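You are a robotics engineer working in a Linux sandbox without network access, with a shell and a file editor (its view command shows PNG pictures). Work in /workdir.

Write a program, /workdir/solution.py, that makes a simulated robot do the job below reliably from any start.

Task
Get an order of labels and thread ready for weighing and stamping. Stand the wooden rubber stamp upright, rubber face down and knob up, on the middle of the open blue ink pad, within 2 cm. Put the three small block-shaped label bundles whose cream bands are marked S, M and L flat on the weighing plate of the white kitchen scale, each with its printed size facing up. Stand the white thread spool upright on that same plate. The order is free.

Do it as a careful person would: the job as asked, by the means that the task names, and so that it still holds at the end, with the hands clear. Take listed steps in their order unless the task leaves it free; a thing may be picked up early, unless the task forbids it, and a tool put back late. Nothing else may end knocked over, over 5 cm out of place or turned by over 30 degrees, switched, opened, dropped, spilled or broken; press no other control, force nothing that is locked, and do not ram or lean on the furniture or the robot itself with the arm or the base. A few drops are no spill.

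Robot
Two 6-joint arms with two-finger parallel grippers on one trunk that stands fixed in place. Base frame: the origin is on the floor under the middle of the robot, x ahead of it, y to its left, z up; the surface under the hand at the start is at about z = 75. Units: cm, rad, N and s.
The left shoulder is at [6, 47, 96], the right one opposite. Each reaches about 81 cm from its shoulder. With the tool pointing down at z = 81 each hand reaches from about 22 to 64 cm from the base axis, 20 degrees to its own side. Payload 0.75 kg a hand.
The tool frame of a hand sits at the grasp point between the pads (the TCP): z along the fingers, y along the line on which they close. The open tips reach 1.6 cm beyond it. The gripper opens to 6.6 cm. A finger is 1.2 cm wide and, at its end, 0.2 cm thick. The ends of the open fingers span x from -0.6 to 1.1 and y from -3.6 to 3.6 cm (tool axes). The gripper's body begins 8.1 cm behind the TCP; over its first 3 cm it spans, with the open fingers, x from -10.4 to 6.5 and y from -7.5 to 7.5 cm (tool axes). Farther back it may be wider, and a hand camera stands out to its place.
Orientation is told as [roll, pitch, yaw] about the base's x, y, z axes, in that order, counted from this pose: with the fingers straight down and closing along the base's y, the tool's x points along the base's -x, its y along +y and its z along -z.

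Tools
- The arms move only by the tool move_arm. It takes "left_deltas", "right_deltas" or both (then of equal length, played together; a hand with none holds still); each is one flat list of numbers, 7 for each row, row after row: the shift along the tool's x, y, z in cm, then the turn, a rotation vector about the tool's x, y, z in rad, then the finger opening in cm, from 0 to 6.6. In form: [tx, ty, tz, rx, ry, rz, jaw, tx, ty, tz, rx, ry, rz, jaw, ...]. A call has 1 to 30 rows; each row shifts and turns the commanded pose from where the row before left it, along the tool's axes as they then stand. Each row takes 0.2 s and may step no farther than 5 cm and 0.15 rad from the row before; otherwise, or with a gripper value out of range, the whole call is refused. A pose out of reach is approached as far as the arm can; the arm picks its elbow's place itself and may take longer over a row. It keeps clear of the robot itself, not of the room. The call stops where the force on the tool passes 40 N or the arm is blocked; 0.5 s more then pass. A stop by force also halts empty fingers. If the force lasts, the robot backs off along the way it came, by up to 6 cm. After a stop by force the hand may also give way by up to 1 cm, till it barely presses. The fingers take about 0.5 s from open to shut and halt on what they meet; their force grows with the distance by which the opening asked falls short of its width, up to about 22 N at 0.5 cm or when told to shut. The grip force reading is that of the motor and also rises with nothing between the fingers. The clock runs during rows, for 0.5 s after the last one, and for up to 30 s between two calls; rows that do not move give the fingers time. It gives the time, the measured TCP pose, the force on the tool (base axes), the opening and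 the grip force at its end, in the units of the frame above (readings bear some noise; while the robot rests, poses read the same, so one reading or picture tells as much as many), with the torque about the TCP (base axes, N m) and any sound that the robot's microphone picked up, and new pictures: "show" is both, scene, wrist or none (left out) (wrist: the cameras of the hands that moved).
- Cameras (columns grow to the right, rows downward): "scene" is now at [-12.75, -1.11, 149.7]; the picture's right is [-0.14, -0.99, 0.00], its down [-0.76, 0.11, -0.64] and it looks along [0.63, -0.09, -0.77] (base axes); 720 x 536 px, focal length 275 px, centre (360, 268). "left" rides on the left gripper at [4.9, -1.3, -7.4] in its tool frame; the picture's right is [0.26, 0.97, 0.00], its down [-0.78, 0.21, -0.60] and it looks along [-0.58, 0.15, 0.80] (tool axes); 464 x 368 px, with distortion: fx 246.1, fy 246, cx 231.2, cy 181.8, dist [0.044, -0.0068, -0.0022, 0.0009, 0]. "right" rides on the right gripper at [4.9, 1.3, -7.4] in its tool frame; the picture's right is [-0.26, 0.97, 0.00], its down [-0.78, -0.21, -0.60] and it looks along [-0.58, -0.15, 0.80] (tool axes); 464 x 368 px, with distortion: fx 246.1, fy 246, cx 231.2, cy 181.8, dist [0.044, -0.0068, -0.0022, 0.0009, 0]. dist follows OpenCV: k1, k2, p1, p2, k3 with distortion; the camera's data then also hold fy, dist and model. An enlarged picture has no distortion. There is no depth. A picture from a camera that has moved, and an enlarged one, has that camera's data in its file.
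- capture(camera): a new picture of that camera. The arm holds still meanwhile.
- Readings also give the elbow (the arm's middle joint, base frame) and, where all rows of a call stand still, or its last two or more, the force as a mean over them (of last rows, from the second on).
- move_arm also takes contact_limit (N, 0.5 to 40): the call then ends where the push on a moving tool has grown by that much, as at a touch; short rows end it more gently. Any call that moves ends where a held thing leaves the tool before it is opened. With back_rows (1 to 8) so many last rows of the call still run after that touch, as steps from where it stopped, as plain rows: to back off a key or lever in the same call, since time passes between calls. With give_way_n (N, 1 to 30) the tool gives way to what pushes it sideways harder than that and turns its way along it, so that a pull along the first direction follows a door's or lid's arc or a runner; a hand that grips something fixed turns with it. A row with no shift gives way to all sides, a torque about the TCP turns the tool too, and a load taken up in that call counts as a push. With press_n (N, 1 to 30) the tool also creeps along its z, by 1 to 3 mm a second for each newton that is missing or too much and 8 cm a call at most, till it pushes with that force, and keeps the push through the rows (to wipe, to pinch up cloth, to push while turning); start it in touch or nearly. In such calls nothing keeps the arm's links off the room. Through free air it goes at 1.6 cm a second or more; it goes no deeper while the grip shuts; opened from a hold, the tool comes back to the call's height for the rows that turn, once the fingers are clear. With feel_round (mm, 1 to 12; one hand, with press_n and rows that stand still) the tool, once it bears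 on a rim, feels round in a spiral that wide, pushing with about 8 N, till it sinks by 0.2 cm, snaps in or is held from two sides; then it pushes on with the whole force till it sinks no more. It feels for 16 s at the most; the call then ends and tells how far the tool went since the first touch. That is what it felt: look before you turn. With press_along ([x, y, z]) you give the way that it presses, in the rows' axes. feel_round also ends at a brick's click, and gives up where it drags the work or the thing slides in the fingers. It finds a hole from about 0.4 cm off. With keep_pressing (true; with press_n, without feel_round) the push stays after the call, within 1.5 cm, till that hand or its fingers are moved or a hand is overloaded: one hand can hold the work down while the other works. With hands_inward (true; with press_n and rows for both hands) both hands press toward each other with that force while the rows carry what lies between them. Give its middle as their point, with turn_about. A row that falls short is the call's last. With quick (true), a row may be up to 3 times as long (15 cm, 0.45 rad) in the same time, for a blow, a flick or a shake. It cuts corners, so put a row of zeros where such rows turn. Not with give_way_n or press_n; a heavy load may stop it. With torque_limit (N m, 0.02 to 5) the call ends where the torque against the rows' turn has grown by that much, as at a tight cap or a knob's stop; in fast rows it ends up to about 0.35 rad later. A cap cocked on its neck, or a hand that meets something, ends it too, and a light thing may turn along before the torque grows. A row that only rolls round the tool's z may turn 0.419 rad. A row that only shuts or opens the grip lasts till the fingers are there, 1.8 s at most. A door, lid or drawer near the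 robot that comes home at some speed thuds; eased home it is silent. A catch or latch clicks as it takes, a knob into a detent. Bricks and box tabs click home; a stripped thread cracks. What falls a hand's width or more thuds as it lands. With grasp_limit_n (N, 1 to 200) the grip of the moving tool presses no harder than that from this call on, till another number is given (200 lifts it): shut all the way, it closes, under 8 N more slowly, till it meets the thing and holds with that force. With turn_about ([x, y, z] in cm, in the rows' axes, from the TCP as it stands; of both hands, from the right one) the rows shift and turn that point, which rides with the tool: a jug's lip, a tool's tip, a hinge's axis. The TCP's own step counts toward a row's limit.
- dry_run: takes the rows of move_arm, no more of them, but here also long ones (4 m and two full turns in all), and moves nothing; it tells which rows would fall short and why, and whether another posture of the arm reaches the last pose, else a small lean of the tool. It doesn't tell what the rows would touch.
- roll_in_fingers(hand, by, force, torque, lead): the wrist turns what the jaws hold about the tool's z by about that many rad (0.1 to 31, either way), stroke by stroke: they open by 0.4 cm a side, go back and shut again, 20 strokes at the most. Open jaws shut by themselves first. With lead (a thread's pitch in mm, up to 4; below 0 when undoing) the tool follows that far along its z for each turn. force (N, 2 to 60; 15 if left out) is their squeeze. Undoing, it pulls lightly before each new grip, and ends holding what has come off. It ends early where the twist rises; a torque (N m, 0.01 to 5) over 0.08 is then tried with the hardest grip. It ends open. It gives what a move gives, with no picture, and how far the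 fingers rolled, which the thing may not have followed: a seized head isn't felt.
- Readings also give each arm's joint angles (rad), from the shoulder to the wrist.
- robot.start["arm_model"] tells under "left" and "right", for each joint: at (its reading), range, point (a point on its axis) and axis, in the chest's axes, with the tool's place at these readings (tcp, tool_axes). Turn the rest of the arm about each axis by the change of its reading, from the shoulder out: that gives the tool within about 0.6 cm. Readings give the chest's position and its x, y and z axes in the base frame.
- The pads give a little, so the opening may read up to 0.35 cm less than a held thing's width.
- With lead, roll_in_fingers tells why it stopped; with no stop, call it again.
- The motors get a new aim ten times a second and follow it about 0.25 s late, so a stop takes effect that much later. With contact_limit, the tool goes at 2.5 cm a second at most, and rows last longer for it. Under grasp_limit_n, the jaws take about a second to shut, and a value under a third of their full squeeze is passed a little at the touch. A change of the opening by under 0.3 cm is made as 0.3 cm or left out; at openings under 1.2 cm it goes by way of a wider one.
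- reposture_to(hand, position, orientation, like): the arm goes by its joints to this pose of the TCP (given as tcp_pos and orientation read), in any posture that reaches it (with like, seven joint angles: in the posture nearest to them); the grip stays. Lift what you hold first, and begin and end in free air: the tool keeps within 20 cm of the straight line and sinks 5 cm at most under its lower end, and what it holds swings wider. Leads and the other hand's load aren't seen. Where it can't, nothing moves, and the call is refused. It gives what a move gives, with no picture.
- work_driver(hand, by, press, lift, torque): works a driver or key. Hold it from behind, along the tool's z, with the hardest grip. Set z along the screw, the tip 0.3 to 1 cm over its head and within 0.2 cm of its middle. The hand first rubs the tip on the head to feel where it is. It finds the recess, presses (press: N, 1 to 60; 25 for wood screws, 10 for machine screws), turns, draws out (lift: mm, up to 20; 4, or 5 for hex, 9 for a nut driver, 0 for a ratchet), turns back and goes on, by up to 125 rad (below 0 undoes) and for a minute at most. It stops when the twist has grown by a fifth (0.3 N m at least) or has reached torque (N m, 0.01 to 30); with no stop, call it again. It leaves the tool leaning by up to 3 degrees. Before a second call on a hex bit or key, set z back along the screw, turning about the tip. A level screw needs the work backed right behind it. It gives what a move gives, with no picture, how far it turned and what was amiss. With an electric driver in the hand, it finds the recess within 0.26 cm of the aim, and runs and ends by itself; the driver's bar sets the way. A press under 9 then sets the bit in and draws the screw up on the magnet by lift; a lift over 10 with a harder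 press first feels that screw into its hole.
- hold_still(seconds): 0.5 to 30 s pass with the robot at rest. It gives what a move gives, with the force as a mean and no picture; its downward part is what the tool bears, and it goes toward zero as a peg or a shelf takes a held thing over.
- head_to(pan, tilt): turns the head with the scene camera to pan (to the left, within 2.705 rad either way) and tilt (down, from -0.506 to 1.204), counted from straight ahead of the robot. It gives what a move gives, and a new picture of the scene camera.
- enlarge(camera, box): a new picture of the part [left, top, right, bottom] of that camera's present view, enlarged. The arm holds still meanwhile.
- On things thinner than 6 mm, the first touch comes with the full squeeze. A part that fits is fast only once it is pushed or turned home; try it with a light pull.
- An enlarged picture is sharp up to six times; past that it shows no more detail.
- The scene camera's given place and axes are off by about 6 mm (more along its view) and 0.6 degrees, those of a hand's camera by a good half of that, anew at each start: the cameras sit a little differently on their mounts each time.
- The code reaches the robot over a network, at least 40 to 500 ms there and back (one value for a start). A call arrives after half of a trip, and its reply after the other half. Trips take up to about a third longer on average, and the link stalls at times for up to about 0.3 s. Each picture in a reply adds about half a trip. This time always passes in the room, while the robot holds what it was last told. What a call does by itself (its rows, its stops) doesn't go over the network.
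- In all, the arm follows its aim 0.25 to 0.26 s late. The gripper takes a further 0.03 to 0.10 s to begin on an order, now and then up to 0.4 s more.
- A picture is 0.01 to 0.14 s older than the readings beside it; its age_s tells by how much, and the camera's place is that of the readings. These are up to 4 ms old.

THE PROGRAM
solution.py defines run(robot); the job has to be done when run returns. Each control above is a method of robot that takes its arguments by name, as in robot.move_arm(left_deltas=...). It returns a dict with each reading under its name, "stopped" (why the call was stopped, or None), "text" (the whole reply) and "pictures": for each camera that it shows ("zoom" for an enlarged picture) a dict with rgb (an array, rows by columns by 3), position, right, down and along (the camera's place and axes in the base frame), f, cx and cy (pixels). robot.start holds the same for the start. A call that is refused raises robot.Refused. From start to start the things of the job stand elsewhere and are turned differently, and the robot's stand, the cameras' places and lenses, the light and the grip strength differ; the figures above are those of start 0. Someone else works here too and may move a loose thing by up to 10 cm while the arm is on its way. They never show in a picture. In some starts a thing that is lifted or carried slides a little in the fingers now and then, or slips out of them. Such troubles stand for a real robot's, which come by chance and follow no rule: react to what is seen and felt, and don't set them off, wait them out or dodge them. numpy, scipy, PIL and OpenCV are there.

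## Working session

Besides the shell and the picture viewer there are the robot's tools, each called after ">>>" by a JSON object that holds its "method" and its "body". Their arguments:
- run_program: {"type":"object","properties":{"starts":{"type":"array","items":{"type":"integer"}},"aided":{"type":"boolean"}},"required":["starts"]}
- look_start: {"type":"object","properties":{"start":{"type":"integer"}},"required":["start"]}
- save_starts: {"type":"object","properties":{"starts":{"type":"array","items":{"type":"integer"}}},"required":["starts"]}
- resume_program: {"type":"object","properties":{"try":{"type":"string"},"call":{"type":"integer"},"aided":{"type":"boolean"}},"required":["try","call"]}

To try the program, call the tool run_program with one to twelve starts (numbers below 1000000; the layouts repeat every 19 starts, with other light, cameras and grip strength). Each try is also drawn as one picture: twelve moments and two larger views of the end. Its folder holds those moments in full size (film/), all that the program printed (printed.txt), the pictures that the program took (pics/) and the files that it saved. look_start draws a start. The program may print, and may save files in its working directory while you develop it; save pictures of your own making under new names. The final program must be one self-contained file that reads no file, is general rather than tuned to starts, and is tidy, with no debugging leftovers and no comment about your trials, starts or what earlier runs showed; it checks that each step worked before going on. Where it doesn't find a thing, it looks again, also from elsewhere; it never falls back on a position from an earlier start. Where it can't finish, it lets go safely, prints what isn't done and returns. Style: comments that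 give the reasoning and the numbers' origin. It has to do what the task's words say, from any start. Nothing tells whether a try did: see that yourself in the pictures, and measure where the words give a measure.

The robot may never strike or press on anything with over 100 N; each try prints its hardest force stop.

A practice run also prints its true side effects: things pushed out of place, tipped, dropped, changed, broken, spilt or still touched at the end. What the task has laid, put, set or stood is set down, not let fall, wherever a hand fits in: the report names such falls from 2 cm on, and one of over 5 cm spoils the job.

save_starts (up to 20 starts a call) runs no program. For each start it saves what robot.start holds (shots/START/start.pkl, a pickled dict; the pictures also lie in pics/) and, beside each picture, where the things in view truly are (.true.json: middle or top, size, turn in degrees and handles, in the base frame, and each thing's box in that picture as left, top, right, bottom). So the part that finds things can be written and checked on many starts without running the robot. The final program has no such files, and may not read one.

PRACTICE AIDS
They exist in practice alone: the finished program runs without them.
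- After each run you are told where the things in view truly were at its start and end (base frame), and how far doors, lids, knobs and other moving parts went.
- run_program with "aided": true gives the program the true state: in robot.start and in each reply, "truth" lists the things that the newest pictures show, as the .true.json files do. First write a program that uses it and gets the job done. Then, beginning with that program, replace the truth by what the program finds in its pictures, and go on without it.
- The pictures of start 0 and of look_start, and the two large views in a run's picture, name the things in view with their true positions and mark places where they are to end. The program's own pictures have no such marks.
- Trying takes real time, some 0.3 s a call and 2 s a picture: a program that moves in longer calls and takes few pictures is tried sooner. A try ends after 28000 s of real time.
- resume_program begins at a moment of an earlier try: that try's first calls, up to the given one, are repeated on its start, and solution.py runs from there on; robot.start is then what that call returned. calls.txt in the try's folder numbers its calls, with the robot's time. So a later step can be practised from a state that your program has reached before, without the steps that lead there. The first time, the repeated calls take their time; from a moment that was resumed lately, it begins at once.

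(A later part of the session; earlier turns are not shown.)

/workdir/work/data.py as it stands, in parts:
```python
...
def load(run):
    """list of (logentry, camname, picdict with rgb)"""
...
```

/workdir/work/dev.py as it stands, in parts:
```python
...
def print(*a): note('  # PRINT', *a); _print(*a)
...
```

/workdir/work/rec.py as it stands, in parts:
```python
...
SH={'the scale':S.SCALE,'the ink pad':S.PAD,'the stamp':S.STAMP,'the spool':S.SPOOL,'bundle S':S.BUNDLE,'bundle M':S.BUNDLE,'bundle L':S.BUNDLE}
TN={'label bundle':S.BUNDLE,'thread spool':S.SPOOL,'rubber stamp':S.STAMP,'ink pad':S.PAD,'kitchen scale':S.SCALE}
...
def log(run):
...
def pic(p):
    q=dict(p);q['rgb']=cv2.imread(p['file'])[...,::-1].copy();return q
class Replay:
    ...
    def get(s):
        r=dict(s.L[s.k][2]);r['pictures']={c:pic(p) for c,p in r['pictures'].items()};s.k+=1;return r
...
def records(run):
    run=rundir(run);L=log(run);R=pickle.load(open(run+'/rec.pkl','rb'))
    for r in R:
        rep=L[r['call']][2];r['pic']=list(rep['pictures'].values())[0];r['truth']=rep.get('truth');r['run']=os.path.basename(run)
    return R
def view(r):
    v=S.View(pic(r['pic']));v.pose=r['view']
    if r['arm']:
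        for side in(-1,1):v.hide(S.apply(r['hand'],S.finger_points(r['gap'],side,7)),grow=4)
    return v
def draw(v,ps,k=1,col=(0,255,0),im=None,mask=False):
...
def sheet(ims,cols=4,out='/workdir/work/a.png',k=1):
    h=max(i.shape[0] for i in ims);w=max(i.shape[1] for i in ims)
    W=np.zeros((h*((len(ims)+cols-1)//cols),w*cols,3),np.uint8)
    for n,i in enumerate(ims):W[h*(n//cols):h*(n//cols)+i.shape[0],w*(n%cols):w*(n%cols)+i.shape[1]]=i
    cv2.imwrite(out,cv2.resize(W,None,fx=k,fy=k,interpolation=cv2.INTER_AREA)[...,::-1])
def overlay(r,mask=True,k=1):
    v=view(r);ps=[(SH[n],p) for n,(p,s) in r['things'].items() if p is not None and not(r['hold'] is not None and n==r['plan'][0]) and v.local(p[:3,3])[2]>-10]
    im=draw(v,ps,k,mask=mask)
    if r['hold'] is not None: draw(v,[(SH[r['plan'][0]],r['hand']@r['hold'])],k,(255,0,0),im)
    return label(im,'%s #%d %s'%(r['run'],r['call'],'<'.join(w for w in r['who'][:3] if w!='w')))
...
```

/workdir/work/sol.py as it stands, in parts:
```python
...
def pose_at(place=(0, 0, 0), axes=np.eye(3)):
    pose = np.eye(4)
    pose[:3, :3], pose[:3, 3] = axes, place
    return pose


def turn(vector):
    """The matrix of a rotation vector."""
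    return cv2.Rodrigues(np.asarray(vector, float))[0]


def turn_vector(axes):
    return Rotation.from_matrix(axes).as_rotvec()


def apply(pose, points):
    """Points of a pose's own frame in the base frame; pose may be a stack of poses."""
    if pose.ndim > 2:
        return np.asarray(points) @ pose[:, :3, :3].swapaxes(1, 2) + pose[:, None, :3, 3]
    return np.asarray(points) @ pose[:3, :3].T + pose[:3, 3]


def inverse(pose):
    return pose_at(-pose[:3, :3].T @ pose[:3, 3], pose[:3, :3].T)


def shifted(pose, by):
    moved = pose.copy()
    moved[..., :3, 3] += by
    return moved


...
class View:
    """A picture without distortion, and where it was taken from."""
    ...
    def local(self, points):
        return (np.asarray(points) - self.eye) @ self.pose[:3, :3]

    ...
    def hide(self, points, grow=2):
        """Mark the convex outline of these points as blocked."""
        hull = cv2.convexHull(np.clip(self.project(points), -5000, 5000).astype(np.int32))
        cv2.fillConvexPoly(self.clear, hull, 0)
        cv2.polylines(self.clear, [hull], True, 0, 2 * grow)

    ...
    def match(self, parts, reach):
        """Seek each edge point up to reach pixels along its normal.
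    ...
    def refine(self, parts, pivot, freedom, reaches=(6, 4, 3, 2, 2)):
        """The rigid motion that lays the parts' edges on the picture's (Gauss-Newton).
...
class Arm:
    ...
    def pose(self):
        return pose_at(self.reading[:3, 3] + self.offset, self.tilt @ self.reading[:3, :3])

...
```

```bash
cd /workdir && grep -n "#" runs/007_start1/log.txt | grep -v "close\|SURVEY" | cut -c1-200; echo; grep -n "#" runs/007_start3/log.txt | grep -v "close\|SURVEY" | cut -c1-200
```

```text
20:  # PLAN bundle S right e 1.4 lean 6 w 2.24 from [ 42.31 -29.52  75.68] yaw 67 up [ 0. -0.  1.] to [ 48.36 -14.2   77.48] yaw 90 up [ 0. -0.  1.] the scale
23:  # locate scale 0.90 d [-1.14 -0.01 -0.08] ang 4.8
24:  # calib right offset [ 1.49 -0.25  0.11] tilt [ 2.47  3.04 -2.96] mount [-0.12  0.21  0.49]
27:  # locate bundle 0.72 d [-0.46  0.28 -0.  ] ang 1.0
31:  # locate bundle 0.67 d [0.01 0.34 0.04] ang 0.3
62:  # PLAN bundle M right e 4.8 lean 6 w 2.24 from [ 36.56 -23.88  75.68] yaw 83 up [-0. -0.  1.] to [ 54.36 -14.21  77.48] yaw 30 up [ 0. -0.  1.] the scale
65:  # locate bundle 0.68 d [ 0.01 -0.54 -0.02] ang 0.5
69:  # locate bundle 0.73 d [-0.18  0.2   0.03] ang 0.8
109:  # PLAN bundle L right e 3.6 lean 12 w 2.24 from [ 54.76 -36.58  75.68] yaw 71 up [ 0. -0.  1.] to [48.38 -6.2  77.48] yaw 90 up [ 0. -0.  1.] the scale
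112:  # locate bundle 0.71 d [-1.01  0.19 -0.05] ang 0.6
116:  # locate bundle 0.62 d [ 0.3   0.51 -0.12] ang 0.5
150:  # PLAN the stamp left e 6.1 lean 24 w 3.2 from [51.85  3.58 78.9 ] yaw -180 up [ 0. -0.  1.] to [44.21 20.67 79.85] yaw 165 up [0. 0. 1.] the ink pad
153:  # locate scale 0.60 d [-2.71  0.7   0.12] ang 4.9
154:  # PRINT trouble: the scale is not where it was
159:  # PLAN the stamp left e 8.5 lean 24 w 3.2 from [51.85  3.58 78.9 ] yaw -180 up [ 0. -0.  1.] to [44.21 20.67 79.85] yaw -175 up [0. 0. 1.] the ink pad
162:  # locate scale 0.62 d [-2.76  0.75  0.14] ang 4.9
163:  # PRINT trouble: the scale is not where it was
168:  # PLAN the stamp left e 9.8 lean 30 w 3.2 from [51.85  3.58 78.9 ] yaw -180 up [ 0. -0.  1.] to [44.21 20.67 79.85] yaw 165 up [0. 0. 1.] the ink pad
171:  # locate scale 0.62 d [-2.75  0.72  0.09] ang 4.8
172:  # PRINT trouble: the scale is not where it was
177:  # PLAN the stamp left e 9.8 lean 30 w 3.2 from [51.85  3.58 78.9 ] yaw -180 up [ 0. -0.  1.] to [44.21 20.67 79.85] yaw -175 up [0. 0. 1.] the ink pad
180:  # locate scale 0.56 d [-0.07 -0.06 -0.72] ang 4.6
181:  # calib left offset [-1.8  -0.64  0.22] tilt [ 0.6  -4.18  4.05] mount [-0.    0.23  0.43]
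184:  # locate stamp 0.42 d [-2.38  0.32  0.  ] ang 7.5
185:  # PRINT trouble: the stamp is not where it was
191:  # PLAN the stamp left e 12.2 lean 30 w 3.2 from [51.85  3.57 78.9 ] yaw -180 up [ 0. -0.  1.] to [44.21 20.67 79.85] yaw 175 up [0. 0. 1.] the ink pad
194:  # locate stamp 0.45 d [-2.62 -0.02 -0.19] ang 12.8
195:  # PRINT trouble: the stamp is not where it was
201:  # PLAN the stamp left e 14.8 lean 36 w 3.2 from [51.86  3.58 78.9 ] yaw -180 up [ 0. -0.  1.] to [44.21 20.67 79.85] yaw -165 up [0. 0. 1.] the ink pad
205:  # locate stamp 0.68 d [-1.87  0.21 -0.03] ang 5.4
209:  # locate stamp 0.66 d [-0.65 -0.36  0.  ] ang 0.1
240:  # PLAN the spool left e 27.4 lean 48 w 2.5 from [53.76  9.26 77.15] yaw -0 up [ 0. -0.  1.] to [52.38 -6.21 78.95] yaw -30 up [ 0. -0.  1.] the scale
243:  # locate spool 0.54 d [1.36 0.6  0.27] ang 0.3
246:  # locate spool 0.42 d [-1.87 -0.81 -0.07] ang 0.1
273:  # PRINT not done: the spool

20:  # PLAN bundle S right e 3.3 lean 12 w 2.24 from [ 34.35 -18.49  75.68] yaw 101 up [-0. -0.  1.] to [42.9  -3.28 77.48] yaw 90 up [0. 0. 1.] the scale
23:  # locate scale 0.93 d [-0.87 -0.07  0.62] ang 4.6
24:  # calib right offset [ 1.22  0.41 -0.34] tilt [-2.93 -0.26  3.04] mount [-0.16  0.08  0.16]
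27:  # locate bundle 0.59 d [ 0.33  0.16 -0.05] ang 0.8
31:  # locate bundle 0.57 d [-0.02 -0.05 -0.16] ang 2.2
63:  # PLAN bundle M right e 5.3 lean 12 w 2.24 from [ 41.36 -16.17  75.68] yaw 31 up [ 0. -0.  1.] to [48.9  -3.28 77.48] yaw 30 up [0. 0. 1.] the scale
66:  # locate bundle 0.58 d [-0.09  0.42  0.07] ang 1.6
69:  # locate bundle 0.17 d [ 2.98  0.85 -0.  ] ang 7.9
70:  # PRINT trouble: bundle M is not where it was
80:  # PLAN bundle M right e 8.4 lean 18 w 2.24 from [ 48.77 -12.85  75.68] yaw 27 up [ 0. -0.  1.] to [48.9  -3.28 77.48] yaw 30 up [0. 0. 1.] the scale
83:  # locate bundle 0.59 d [-0.15 -0.03  0.07] ang 0.3
86:  # locate bundle 0.56 d [-0.2  -0.19  0.16] ang 1.2
118:  # PLAN bundle L right e 7.1 lean 12 w 2.24 from [ 45.81 -22.04  75.68] yaw 29 up [ 0. -0.  1.] to [42.9   2.72 77.48] yaw 90 up [0. 0. 1.] the scale
121:  # locate bundle 0.62 d [0.45 0.26 0.04] ang 0.2
124:  # locate bundle 0.57 d [-0.23 -0.15  0.04] ang 1.1
145:  # PRINT trouble: there is no way on for bundle L
152:  # PLAN bundle L right e 10.4 lean 18 w 2.24 from [ 45.85 -22.02  75.68] yaw 29 up [ 0. -0.  1.] to [42.9   2.72 77.48] yaw -90 up [0. 0. 1.] the scale
155:  # locate bundle 0.62 d [0.49 0.09 0.06] ang 0.5
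162:  # locate bundle 0.52 d [-0.37  0.15 -0.31] ang 1.0
196:  # PLAN the stamp left e 0.5 lean 0 w 3.2 from [45.3  17.65 78.9 ] yaw -179 up [ 0. -0.  1.] to [46.54 41.15 79.85] yaw 125 up [ 0. -0.  1.] the ink pad
199:  # locate scale 0.66 d [-0.01 -0.39 -0.09] ang 9.4
200:  # calib left offset [-0.67  0.1   0.12] tilt [ 3.42 -6.35 -4.93] mount [ 0.18 -0.26 -0.37]
203:  # locate stamp 0.57 d [-1.22 -0.4  -0.02] ang 2.3
207:  # locate stamp 0.64 d [-0.37 -0.06 -0.25] ang 0.8
245:  # PLAN the stamp left e 0.0 lean 0 w 3.2 from [47.53 42.79 78.9 ] yaw 120 up [-0.  0.  1.] to [46.51 41.1  79.85] yaw 124 up [-0. -0.  1.] the ink pad
248:  # locate stamp 0.60 d [-0.07 -1.5  -0.08] ang 4.7
252:  # locate stamp 0.58 d [-0.71  0.34  0.14] ang 1.6
269:  # PLAN the stamp left e 0.0 lean 0 w 3.2 from [47.43 42.85 78.9 ] yaw 125 up [-0.  0.  1.] to [46.47 41.18 79.85] yaw 124 up [ 0. -0.  1.] the ink pad
273:  # locate stamp 0.54 d [ 0.78  0.1  -0.06] ang 0.5
277:  # locate stamp 0.52 d [-0.69  0.2  -0.01] ang 1.4
306:  # PLAN the spool left e 6.1 lean 18 w 2.5 from [32.69 12.55 77.15] yaw -0 up [0. 0. 1.] to [48.89  4.72 78.95] yaw -30 up [0. 0. 1.] the scale
309:  # locate spool 0.66 d [0.86 1.82 0.19] ang 0.0
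313:  # locate spool 0.53 d [-0.36 -0.13  0.1 ] ang 0.6
346:  # PRINT done
```

```bash
cd /workdir && python3 - <<'EOF'
import sys;sys.path.insert(0,'work')
from rec import *
R=records('007_start1')
r=[r for r in R if r['arm']=='left'][0]
for t in r['truth']: 
    if t['name'] in TN or 'scale' in t['name']: print(t)
ims=[]
for r in R:
    if r['arm']=='left': ims.append(overlay(r,mask=False))
print(len(ims));sheet(ims[:12],4,k=0.8)
EOF
```

```text
{'name': 'rubber stamp', 'centre': [49.9, 3.7, 78.9], 'size': [6.2, 3.2, 7.8], 'yaw': 0.0, 'tilt': 0, 'foot_top_z': [75.0, 82.8], 'handles': [[49.9, 3.7, 81.1]]}
{'name': 'ink pad', 'centre': [42.1, 20.6, 75.6], 'size': [11.0, 7.2, 1.2], 'yaw': -5.0, 'tilt': 0, 'foot_top_z': [75.0, 76.1]}
{'name': 'label bundle', 'centre': [47.0, -13.5, 77.5], 'size': [4.8, 2.2, 1.4], 'yaw': -91.0, 'tilt': 0, 'foot_top_z': [76.8, 78.1]}
{'name': 'kitchen scale pan', 'top': [50.8, -10.0, 76.8], 'size': [14.6, 14.0], 'yaw': -90.0}
{'name': 'label bundle', 'centre': [52.9, -13.9, 77.5], 'size': [4.8, 2.2, 1.4], 'yaw': -151.0, 'tilt': 0, 'foot_top_z': [76.8, 78.1]}
{'name': 'label bundle', 'centre': [47.0, -5.4, 77.5], 'size': [4.8, 2.2, 1.4], 'yaw': 90.0, 'tilt': 0, 'foot_top_z': [76.8, 78.1]}
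{'name': 'thread spool', 'centre': [51.8, 9.3, 77.1], 'size': [2.8, 2.8, 4.3], 'yaw': 3.0, 'tilt': 0, 'foot_top_z': [75.0, 79.3]}
{'name': 'kitchen scale', 'centre': [49.0, -10.0, 75.9], 'size': [17.0, 22.0, 1.8], 'yaw': -90.0, 'tilt': 0, 'foot_top_z': [75.0, 76.8]}
{'name': 'kitchen scale tare button', 'centre': [40.4, -15.5, 76.9], 'handles': [[40.4, -15.5, 77.0]], 'moves': 'slides', 'axis': [0.0, 0.0, -1.0], 'now': -0.0, 'shut_open': [0.0, 0.2]}
12
```

View /workdir/work/a.png

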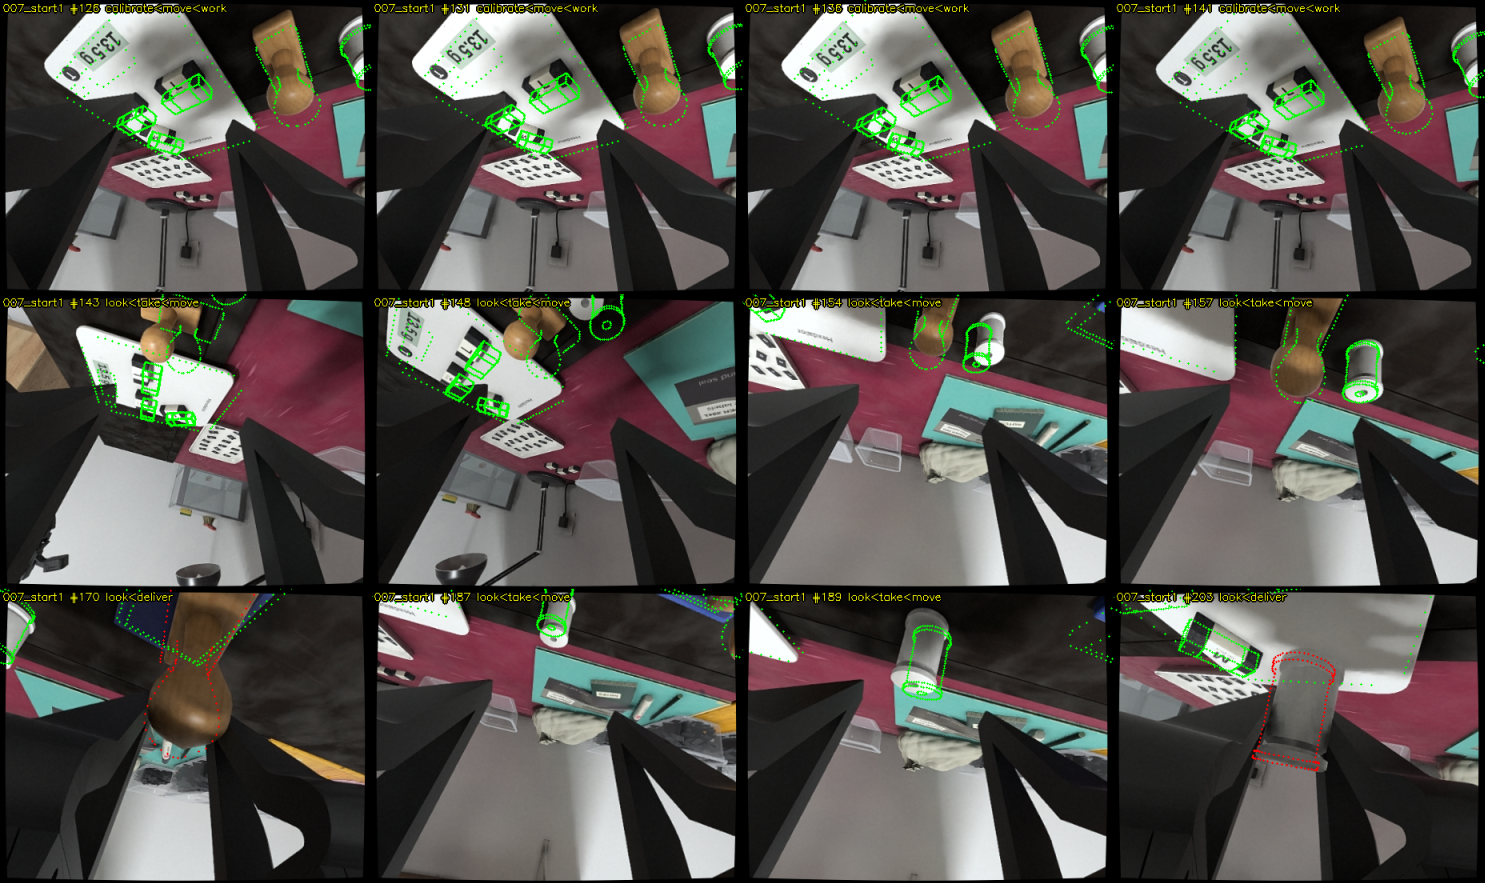

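```bash
cd /workdir && cat > work/err.py <<'EOF'
import sys;sys.path.insert(0,'/workdir/work')
from rec import *
from multiprocessing import Pool
from scipy.spatial.transform import Rotation as Rot
def true_parts(r,skip=None):
    ps=[]
    for t in r['truth'] or []:
        if t['name'] in TN and t.get('tilt',0)==0:
            sh=TN[t['name']];yaw=t['yaw']+(90 if sh is S.SCALE else 0)
            c=np.array(t['centre'],float);foot=t['foot_top_z'][0]
            if min(abs(foot-75),abs(foot-76.8),abs(foot-76.1))>0.06: continue
            c[2]=foot+sh.size[2]/2
            ps.append((sh,S.pose_at(c,S.turn(yaw*S.DEG*S.Z))))
    return ps
def one(a):
    r,rep=a
    v=view(r);ps=[(s,p) for s,p in true_parts(r) if v.local(p[:3,3])[2]>3]
    if not ps: return None
    pl=r['plan'][0]
    if r['hold'] is not None: v.hide(S.apply(r['hand']@r['hold'],SH[pl].hull),grow=8)
    # map error
    d=np.mean([min((p[:3,3]-q[:3,3] for n,(q,s) in r['things'].items() if q is not None and SH[n] is sh),key=np.linalg.norm) for sh,p in ps if sh in(S.SCALE,S.PAD)] or [np.zeros(3)],0)
    base=S.shifted(v.pose,d);best=(-1,)
    rng=np.random.default_rng(0);tcp=r['hand'][:3,3]
    for k in range(30):
        m=S.pose_at(tcp+(rng.normal(0,[.8,.8,.2]) if k else 0),S.turn(rng.normal(0,.04,3)*(k>0)))@S.pose_at(-tcp)
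        v.pose=m@base
        mo=v.refine(ps,v.eye,[2,2,2,.1,.1,.1],(16,12,9,6,4,3,2,2));v.pose=S.inverse(mo)@v.pose
        pts,nm,off,cl=v.match(ps,2);sc=(cl*np.exp(-(off/1.2)**2)).sum()
        if sc>best[0]:best=(sc,v.pose.copy(),len(off),np.linalg.svd(pts-pts.mean(0))[1][1]/np.sqrt(len(pts)) if len(pts)>5 else 0)
    raw=S.View(pic(r['pic'])).pose;s=r['arm']
    reading=S.pose_at(rep[s+'_tcp_pos'],Rot.from_euler('xyz',rep[s+'_orientation']).as_matrix()@S.DOWN)
    true=best[1]@S.inverse(S.pose_at(r['mount'])@S.inverse(reading)@raw)
    return dict(run=r['run'],call=r['call'],arm=s,who=r['who'][:3],score=best[0],n=best[2],spread=best[3],reading=reading,true=true,q=np.array(rep[s+'_joint angles']),F=rep[s+'_contact_force'],held=r['hold'] is not None)
if __name__=='__main__':
    jobs=[]
    for run in sorted(glob.glob('/workdir/runs/'+sys.argv[1])):
        L=log(run);jobs+=[(r,L[r['call']][2]) for r in records(run) if r['arm'] and L[r['call']][0]=='move_arm' and r['truth']]
    with Pool(8) as P: out=[o for o in P.map(one,jobs) if o]
    pickle.dump(out,open('/workdir/work/err.pkl','wb'))
EOF
nproc; time OMP_NUM_THREADS=1 python3 work/err.py '007_*' && python3 - <<'EOF'
import sys;sys.path.insert(0,'/workdir/work')
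from rec import *
np.set_printoptions(precision=1,suppress=True,linewidth=170)
out=pickle.load(open('/workdir/work/err.pkl','rb'))
for o in sorted(out,key=lambda o:(o['run'],o['arm'],o['call'])):
    if o['run'][-1] in '1358' and o['spread']>2.5 and o['score']/o['n']>0.5:
        e=o['true'][:3,:3]@o['reading'][:3,:3].T;w=np.degrees(S.turn_vector(e));q=o['q']
        print(o['run'][-1],o['arm'][0],o['call'],'%.2f n%d s%.1f'%(o['score']/o['n'],o['n'],o['spread']),'dp',o['true'][:3,3]-o['reading'][:3,3],'base',w,'tool',o['reading'][:3,:3].T@w,'q',q[[0,1,3,4,5,6]])
EOF
```

```text
2multiprocessing.pool.RemoteTraceback: 
"""
Traceback (most recent call last):
  File "/workdir/work/err.py", line 19, in one
    pl=r['plan'][0]
       ~~~~~~~~~^^^
TypeError: 'NoneType' object is not subscriptable
"""

The above exception was the direct cause of the following exception:

Traceback (most recent call last):
  File "/workdir/work/err.py", line 39, in <module>
    with Pool(8) as P: out=[o for o in P.map(one,jobs) if o]
                                       ~~~~~^^^^^^^^^^
TypeError: 'NoneType' object is not subscriptable

real	1m23.442s
user	2m42.027s
sys	0m1.392s
```

```bash
cd /workdir && sed -i "s/pl=r\['plan'\]\[0\]/pl=r['plan'] and r['plan'][0]/;s/Pool(8)/Pool(2)/" work/err.py && cat > work/err2.py <<'EOF'
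import sys;sys.path.insert(0,'/workdir/work')
from rec import *
np.set_printoptions(precision=1,suppress=True,linewidth=170)
out=pickle.load(open('/workdir/work/err.pkl','rb'))
for o in sorted(out,key=lambda o:(o['run'],o['arm'],o['call'])):
    if o['run'][-1] in sys.argv[1] and o['spread']>2.5 and o['score']/o['n']>0.5:
        e=o['true'][:3,:3]@o['reading'][:3,:3].T;w=np.degrees(S.turn_vector(e));q=o['q']
        print(o['run'][-1],o['arm'][0],o['call'],'%.2f n%d s%.1f'%(o['score']/o['n'],o['n'],o['spread']),'dp',o['true'][:3,3]-o['reading'][:3,3],'base',w,'tool',o['reading'][:3,:3].T@w,'q',q[[0,1,3,4,5,6]])
EOF
time OMP_NUM_THREADS=1 python3 work/err.py '007_*' && python3 work/err2.py 1358
```

```text
multiprocessing.pool.RemoteTraceback: 
"""
Traceback (most recent call last):
  File "/workdir/work/err.py", line 22, in one
    d=np.mean([min((p[:3,3]-q[:3,3] for n,(q,s) in r['things'].items() if q is not None and SH[n] is sh),key=np.linalg.norm) for sh,p in ps if sh in(S.SCALE,S.PAD)] or [np.zeros(3)],0)
               ~~~^^^^^^^^^^^^^^^^^^^^^^^^^^^^^^^^^^^^^^^^^^^^^^^^^^^^^^^^^^^^^^^^^^^^^^^^^^^^^^^^^^^^^^^^^^^^^^^^^^^^^^^^^^
ValueError: min() iterable argument is empty
"""

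The above exception was the direct cause of the following exception:

Traceback (most recent call last):
  File "/workdir/work/err.py", line 39, in <module>
    with Pool(2) as P: out=[o for o in P.map(one,jobs) if o]
                                       ~~~~~^^^^^^^^^^
ValueError: min() iterable argument is empty

real	1m9.862s
user	2m11.301s
sys	0m0.559s
```

```bash
cd /workdir && sed -i "s/key=np.linalg.norm) for sh,p/key=np.linalg.norm,default=np.zeros(3)) for sh,p/" work/err.py; grep -n "SURVEY" runs/007_start*/log.txt | grep -v "missing \[\]" | cut -c1-150; for s in 1 2 3 4 5 6 7 8; do grep -m1 -n PLAN runs/007_start$s/log.txt | cut -c1-30; done; time OMP_NUM_THREADS=1 python3 work/err.py '007_*' && python3 work/err2.py 1358
```

```text
runs/007_start8/log.txt:235:  # SURVEY missing ['the stamp'] cpu 49
runs/007_start8/log.txt:408:  # SURVEY missing ['the spool'] cpu 80
20:  # PLAN bundle S right e 1
22:  # PLAN bundle S right e 0
20:  # PLAN bundle S right e 3
20:  # PLAN bundle S right e 5
20:  # PLAN bundle S right e 2
20:  # PLAN bundle S right e 2
54:  # PLAN bundle S right e 1
20:  # PLAN bundle S right e 1
1 l 126 0.62 n717 s3.8 dp [-0.2  0.2  0.5] base [-1.8  1.5  2. ] tool [ 1.3 -0.5 -2.7] q [ 0.9  0.7  1.2 -0.   0.9  0. ]
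1 l 131 0.62 n708 s3.8 dp [-0.1  0.2  0.5] base [-1.7  1.5  2. ] tool [ 1.3 -0.4 -2.7] q [ 0.9  0.7  1.2 -0.   0.9  0. ]
1 l 136 0.62 n698 s3.8 dp [-0.2  0.2  0.5] base [-1.8  1.5  2. ] tool [ 1.3 -0.5 -2.7] q [ 0.9  0.7  1.2 -0.   0.8  0. ]
1 l 141 0.63 n711 s3.8 dp [-0.2  0.2  0.5] base [-1.8  1.5  2. ] tool [ 1.3 -0.5 -2.7] q [ 0.9  0.7  1.2 -0.   0.8  0. ]
1 l 143 0.54 n745 s3.7 dp [-0.1  0.2  0.5] base [-1.4  0.4  2. ] tool [-0.6 -1.6 -1.8] q [ 0.5  0.9  0.8  0.5  1.4 -1.2]
1 r 13 0.84 n72 s4.9 dp [-0.1 -0.1  0.1] base [ 2.6  3.  -2.8] tool [-3.9  0.7  2.8] q [ 0.7  0.6  1.4 -0.   1.2  0. ]
1 r 15 0.52 n917 s6.8 dp [ 0.1 -0.   0.1] base [ 2.9  2.4 -3.4] tool [-2.9 -1.7  3.7] q [ 0.5  0.2  1.9  0.   0.9 -0.8]
1 r 48 0.55 n784 s5.5 dp [-0.1  0.   0.2] base [ 2.4  2.8 -3.5] tool [-2.7 -2.   3.8] q [ 0.7  0.1  2.   0.   1.  -0.8]
1 r 51 0.55 n532 s5.1 dp [ 0.1 -0.2  0.1] base [ 1.8  2.4 -4.5] tool [-2.1 -1.4  4.7] q [ 0.7  0.4  2.1  0.   0.6 -0.9]
3 l 159 0.54 n454 s3.7 dp [ 0.  -0.4 -0.1] base [ 2.3 -3.4 -4.6] tool [-3.5 -0.5  5. ] q [ 0.9  0.6  1.4 -0.   1.1  0. ]
3 l 246 0.55 n420 s4.3 dp [ 0.2 -0.4 -0.2] base [ 1.  -3.4 -5.7] tool [-0.3 -2.8  6.1] q [ 1.1  0.2  1.9 -0.2  0.9  1. ]
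5 l 116 0.57 n505 s2.8 dp [ 0.3  0.2 -0.3] base [0.9 0.7 1.5] tool [-0.5  1.2 -1.4] q [ 0.9  0.6  1.4 -0.   0.9  0. ]
5 l 119 0.57 n342 s5.5 dp [0.1 0.3 0. ] base [1.9 0.2 1.4] tool [-1.6  1.  -1.4] q [0.7 0.4 1.4 0.  1.3 0.2]
5 l 122 0.68 n207 s6.0 dp [ 0.1  0.3 -0. ] base [1.7 0.1 0.9] tool [-1.3  1.  -0.9] q [0.7 0.5 1.6 0.  1.1 0.1]
5 l 158 0.68 n284 s3.6 dp [0.5 0.5 0.1] base [ 0.2 -2.   1.1] tool [-0.7  1.2 -1.8] q [ 1.1  0.4  1.7 -0.5  1.4 -0.9]
5 l 227 0.53 n689 s3.4 dp [0.4 0.3 0.4] base [ 2.3 -0.9  1.4] tool [-1.5  1.8 -1.6] q [ 1.1  0.4  1.5 -0.   1.4 -0. ]
5 r 13 0.88 n72 s5.0 dp [-0.2  0.8  0.1] base [ 2.2 -1.4 -2.1] tool [-0.4 -2.5  2.2] q [ 0.8  0.5  1.4 -0.   1.1  0. ]
5 r 15 0.52 n425 s3.9 dp [0.1 0.3 0.1] base [ 3.3 -1.  -1.8] tool [-2.6 -2.2  2. ] q [ 0.7  0.3  1.8 -0.   1.   0.3]
5 r 18 0.50 n292 s3.7 dp [-0.1  0.7  0. ] base [ 2.  -1.9 -2.3] tool [-1.  -2.5  2.5] q [ 0.7  0.5  1.9 -0.1  0.7  0.3]
5 r 29 0.76 n73 s3.1 dp [-0.4  0.7 -0.1] base [ 2.1 -2.1 -2.6] tool [ 2.3 -2.1  2.4] q [ 0.7  0.9  1.   0.1  1.2 -0.9]
8 l 119 0.60 n584 s2.9 dp [ 0.1 -0.   0.2] base [-1.8  2.5  3.1] tool [ 2.4 -0.2 -3.6] q [ 1.   0.6  1.3 -0.   1.1  0. ]
8 l 196 0.64 n233 s5.6 dp [-0.6  0.3 -0.3] base [-2.4  0.8  3.1] tool [ 2.8 -2.  -2.1] q [ 1.1  0.6  1.4 -0.2  1.7 -0.2]
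8 l 199 0.77 n100 s2.5 dp [-0.5  0.2 -0.2] base [-1.9  0.8  3.8] tool [ 3.  -1.5 -2.7] q [ 1.1  0.6  1.6 -0.2  1.4 -0.2]
8 l 256 0.54 n913 s4.2 dp [-0.2 -0.1  0.2] base [-1.2  2.4  3.3] tool [ 3.3  0.1 -2.6] q [ 1.2  0.5  1.4 -0.1  1.5  0. ]
8 l 267 0.67 n168 s2.9 dp [-1.2 -0.3 -0.9] base [-2.7 -1.8  4.3] tool [ 3.2 -2.6 -3.5] q [ 0.5 -0.2  2.3 -0.   1.4  0.1]
8 r 13 0.62 n240 s4.7 dp [0.1 0.4 0.1] base [ 0.6  0.8 -0.4] tool [-1.1  0.1  0.2] q [ 0.8  0.5  1.4 -0.   1.4  0. ]
8 r 50 0.52 n993 s6.3 dp [-0.1  0.2  0.1] base [ 0.9 -0.3 -0.4] tool [ 0.1 -0.9  0.4] q [ 0.7 -0.1  2.3 -0.   1.  -0.7]
8 r 53 0.52 n491 s3.4 dp [-0.2  0.2  0.1] base [ 0.7 -0.9 -0.6] tool [ 0.8 -0.8  0.6] q [ 0.7  0.2  2.4 -0.   0.6 -0.7]
8 r 84 0.54 n656 s4.1 dp [-0.1  0.2  0.2] base [ 0.7 -0.4 -0. ] tool [-0.1 -0.8  0. ] q [ 0.6 -0.1  2.3 -0.1  1.1 -0.3]
8 r 183 0.71 n260 s3.6 dp [-0.3  0.2 -0.3] base [ 1.2 -0.6  0.1] tool [-0.  -1.3 -0. ] q [ 1.1  0.4  1.5 -0.   1.5  0. ]
8 r 185 0.59 n651 s3.3 dp [-0.3  0.5 -0.1] base [ 0.7 -0.4 -0.5] tool [-0.4 -0.8  0.4] q [ 0.9  0.2  1.8 -0.   1.5 -0. ]
8 r 285 0.71 n259 s3.6 dp [-0.3  0.2 -0.3] base [ 1.2 -0.4  0.1] tool [-0.1 -1.2 -0.1] q [ 1.1  0.4  1.5 -0.   1.5  0. ]
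8 r 289 0.54 n723 s3.5 dp [-0.3  0.5 -0.2] base [ 0.9 -0.5 -0.5] tool [-0.4 -1.   0.4] q [ 0.9  0.2  1.8 -0.   1.5 -0. ]
real	1m14.875s
user	2m23.771s
sys	0m0.682s
```

```bash
cd /workdir && cat work/plan_test.py; grep -n "#" runs/007_start7/log.txt | head -24 | cut -c1-140
```

```text
import sys,time;sys.path.insert(0,'work')
from data import *
import sol as S
class R: pass
def truth_poses(T):
    o={}
    for t in T:
        sh={'label bundle':S.BUNDLE,'thread spool':S.SPOOL,'rubber stamp':S.STAMP,'ink pad':S.PAD,'kitchen scale':S.SCALE}.get(t['name'])
        if sh and t['centre'][0]<64: o.setdefault(sh,[]).append(S.pose_at([*t['centre'][:2],75+sh.size[2]/2],S.turn(S.Z*(t['yaw']+90*(sh is S.SCALE))*S.DEG)))
    return o
class Plain:
    def __init__(s,job):s.job=job
    def is_plain(s,p,r):
        return s.job.obstacles(None).gaps(np.array([p]))[0].min()>r and p[0]<s.job.table.scale.pose[0,3]+6
def setup(i):
    r=R();r.start=pickle.load(open(f'shots/{i}/start.pkl','rb'))
    P=truth_poses(json.load(open(sorted(glob.glob(f'shots/{i}/pics/*scene.true.json'))[0]))['things'])
    P.setdefault(S.SCALE,[S.pose_at([44,-10,75.9])])
    job=S.Job(r)
    for t in job.table.things: t.pose=P[t.shape].pop();t.seen=True
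    job.overview=Plain(job)
    return job
def simulate(job,tag):
    out=[];t0=time.time()
    for k in range(12):
        p=job.next_plan()
        if p is None:break
        end=p.goal@S.inverse(p.grasp.hold)
        legs=S.route(p.arm,p.thing.shape,p.grasp,p.grasp.tool,end,job.obstacles(p.thing))
        h=max(S.apply(l@p.grasp.hold,p.thing.shape.hull)[:,2].min() for l in legs)-75
        rel=(p.goal[:2,3]-job.table.scale.pose[:2,3]-[1.8,0]) if p.support is job.table.scale else p.goal[:2,3]
        out.append('%s%s%s e%.0f l%d%s h%.0f (%.0f %.0f)'%(p.thing.name[-5:] if not p.thing.letter else p.thing.letter,':'+p.arm.name[0],'' if p.support else ' VIA',p.effort,np.degrees(np.arccos(-p.grasp.tool[2,2])),'x' if p.grasp.width>4 else '',h,*rel))
        p.thing.pose=p.goal
    print(tag,'%.0fs'%(time.time()-t0),'OK' if all(map(job.is_placed,job.loads)) else 'FAIL',' | '.join(out))
if __name__=='__main__':
    for i in range(19): simulate(setup(i),i)
6:  # close scale ['0.48 [43.98 -9.52 75.9 ] yaw -0 up [ 0. -0.  1.]']
8:  # close scale ['0.47 [66.24 15.73 75.9 ] yaw 180 up [-0.  0.  1.]']
10:  # close scale ['0.38 [ 62.81 -27.86  75.9 ] yaw -90 up [0. 0. 1.]']
12:  # close scale ['0.38 [ 62.8  -27.86  75.9 ] yaw -90 up [0. 0. 1.]']
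14:  # close scale ['0.35 [66.3  28.63 75.9 ] yaw -0 up [0. 0. 1.]']
16:  # close scale ['0.39 [63.74 18.25 75.9 ] yaw 90 up [-0.  0.  1.]']
18:  # close pad ['0.62 [49.09 30.73 75.57] yaw 81 up [-0. -0.  1.]']
20:  # close stamp ['0.65 [50.86 14.61 78.9 ] yaw 0 up [-0. -0.  1.]']
22:  # close spool ['0.75 [28.8  -3.36 77.15] yaw 0 up [0. 0. 1.]']
24:  # close bundle ['0.65 [ 35.34 -30.81  75.68] yaw 129 up [-0. -0.  1.]']
26:  # close bundle ['0.68 [ 47.09 -42.5   75.68] yaw 158 up [-0.  0.  1.]']
28:  # close bundle ['0.64 [ 29.74 -26.77  75.68] yaw 90 up [-0. -0.  1.]']
31:  # close scale ['0.50 [43.98 -9.9  75.9 ] yaw -0 up [ 0. -0.  1.]']
33:  # close scale ['0.38 [ 62.81 -27.86  75.9 ] yaw -90 up [0. 0. 1.]']
35:  # close scale ['0.34 [ 62.94 -28.62  75.9 ] yaw 180 up [0. 0. 1.]']
38:  # close scale ['0.49 [43.98 -9.9  75.9 ] yaw -0 up [ 0. -0.  1.]']
40:  # close scale ['0.38 [ 62.81 -27.86  75.9 ] yaw -90 up [0. 0. 1.]']
42:  # close scale ['0.49 [66.23 15.73 75.9 ] yaw 180 up [-0. -0.  1.]']
44:  # close scale ['0.41 [ 61.6  -27.86  75.9 ] yaw -90 up [0. 0. 1.]']
47:  # close scale ['0.35 [63.8 28.5 75.9] yaw 90 up [0. 0. 1.]']
51:  # close scale ['0.70 [ 44.06 -10.01  75.9 ] yaw 0 up [-0. -0.  1.]']
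53:  # SURVEY missing [] cpu 15
54:  # PLAN bundle S right e 1.4 lean 0 w 2.24 from [ 35.34 -30.81  75.68] yaw 129 up [-0. -0.  1.] to [ 41.88 -14.02  77.48] yaw 90 up [-0.
57:  # locate scale 0.92 d [ 0.3  -0.41  0.09] ang 2.9
```

```bash
cd /workdir && python3 - <<'EOF'
import sys;sys.path.insert(0,'work')
from rec import *
R=records('007_start7')
print([(r['call'],r['who'][:2]) for r in R[:26]])
P=S.pose_at([43.98,-9.9,75.9])
ims=[]
for r in [R[0],R[1],R[2]]:
    v=view(r);ims.append(draw(v,[(S.SCALE,P)] if r is not R[2] else [(S.SCALE,S.pose_at([66.24,15.73,75.9],S.turn(np.pi*S.Z)))]))
ims.append(view(R[1]).rgb)
sheet(ims,2)
EOF
```

```text
[(4, ['survey', 'w']), (5, ['inspect', 'search']), (6, ['inspect', 'search']), (7, ['inspect', 'search']), (8, ['inspect', 'search']), (9, ['inspect', 'search']), (10, ['inspect', 'search']), (11, ['inspect', 'search']), (12, ['inspect', 'search']), (13, ['inspect', 'search']), (14, ['inspect', 'search']), (15, ['inspect', 'search']), (16, ['inspect', 'search']), (17, ['views', 'survey']), (18, ['inspect', 'search']), (19, ['inspect', 'search']), (20, ['inspect', 'search']), (21, ['views', 'survey']), (22, ['inspect', 'search']), (23, ['inspect', 'search']), (24, ['inspect', 'search']), (25, ['inspect', 'search']), (26, ['views', 'survey']), (27, ['inspect', 'search']), (29, ['look', 'views']), (30, ['close_up', 'inspect'])]
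```

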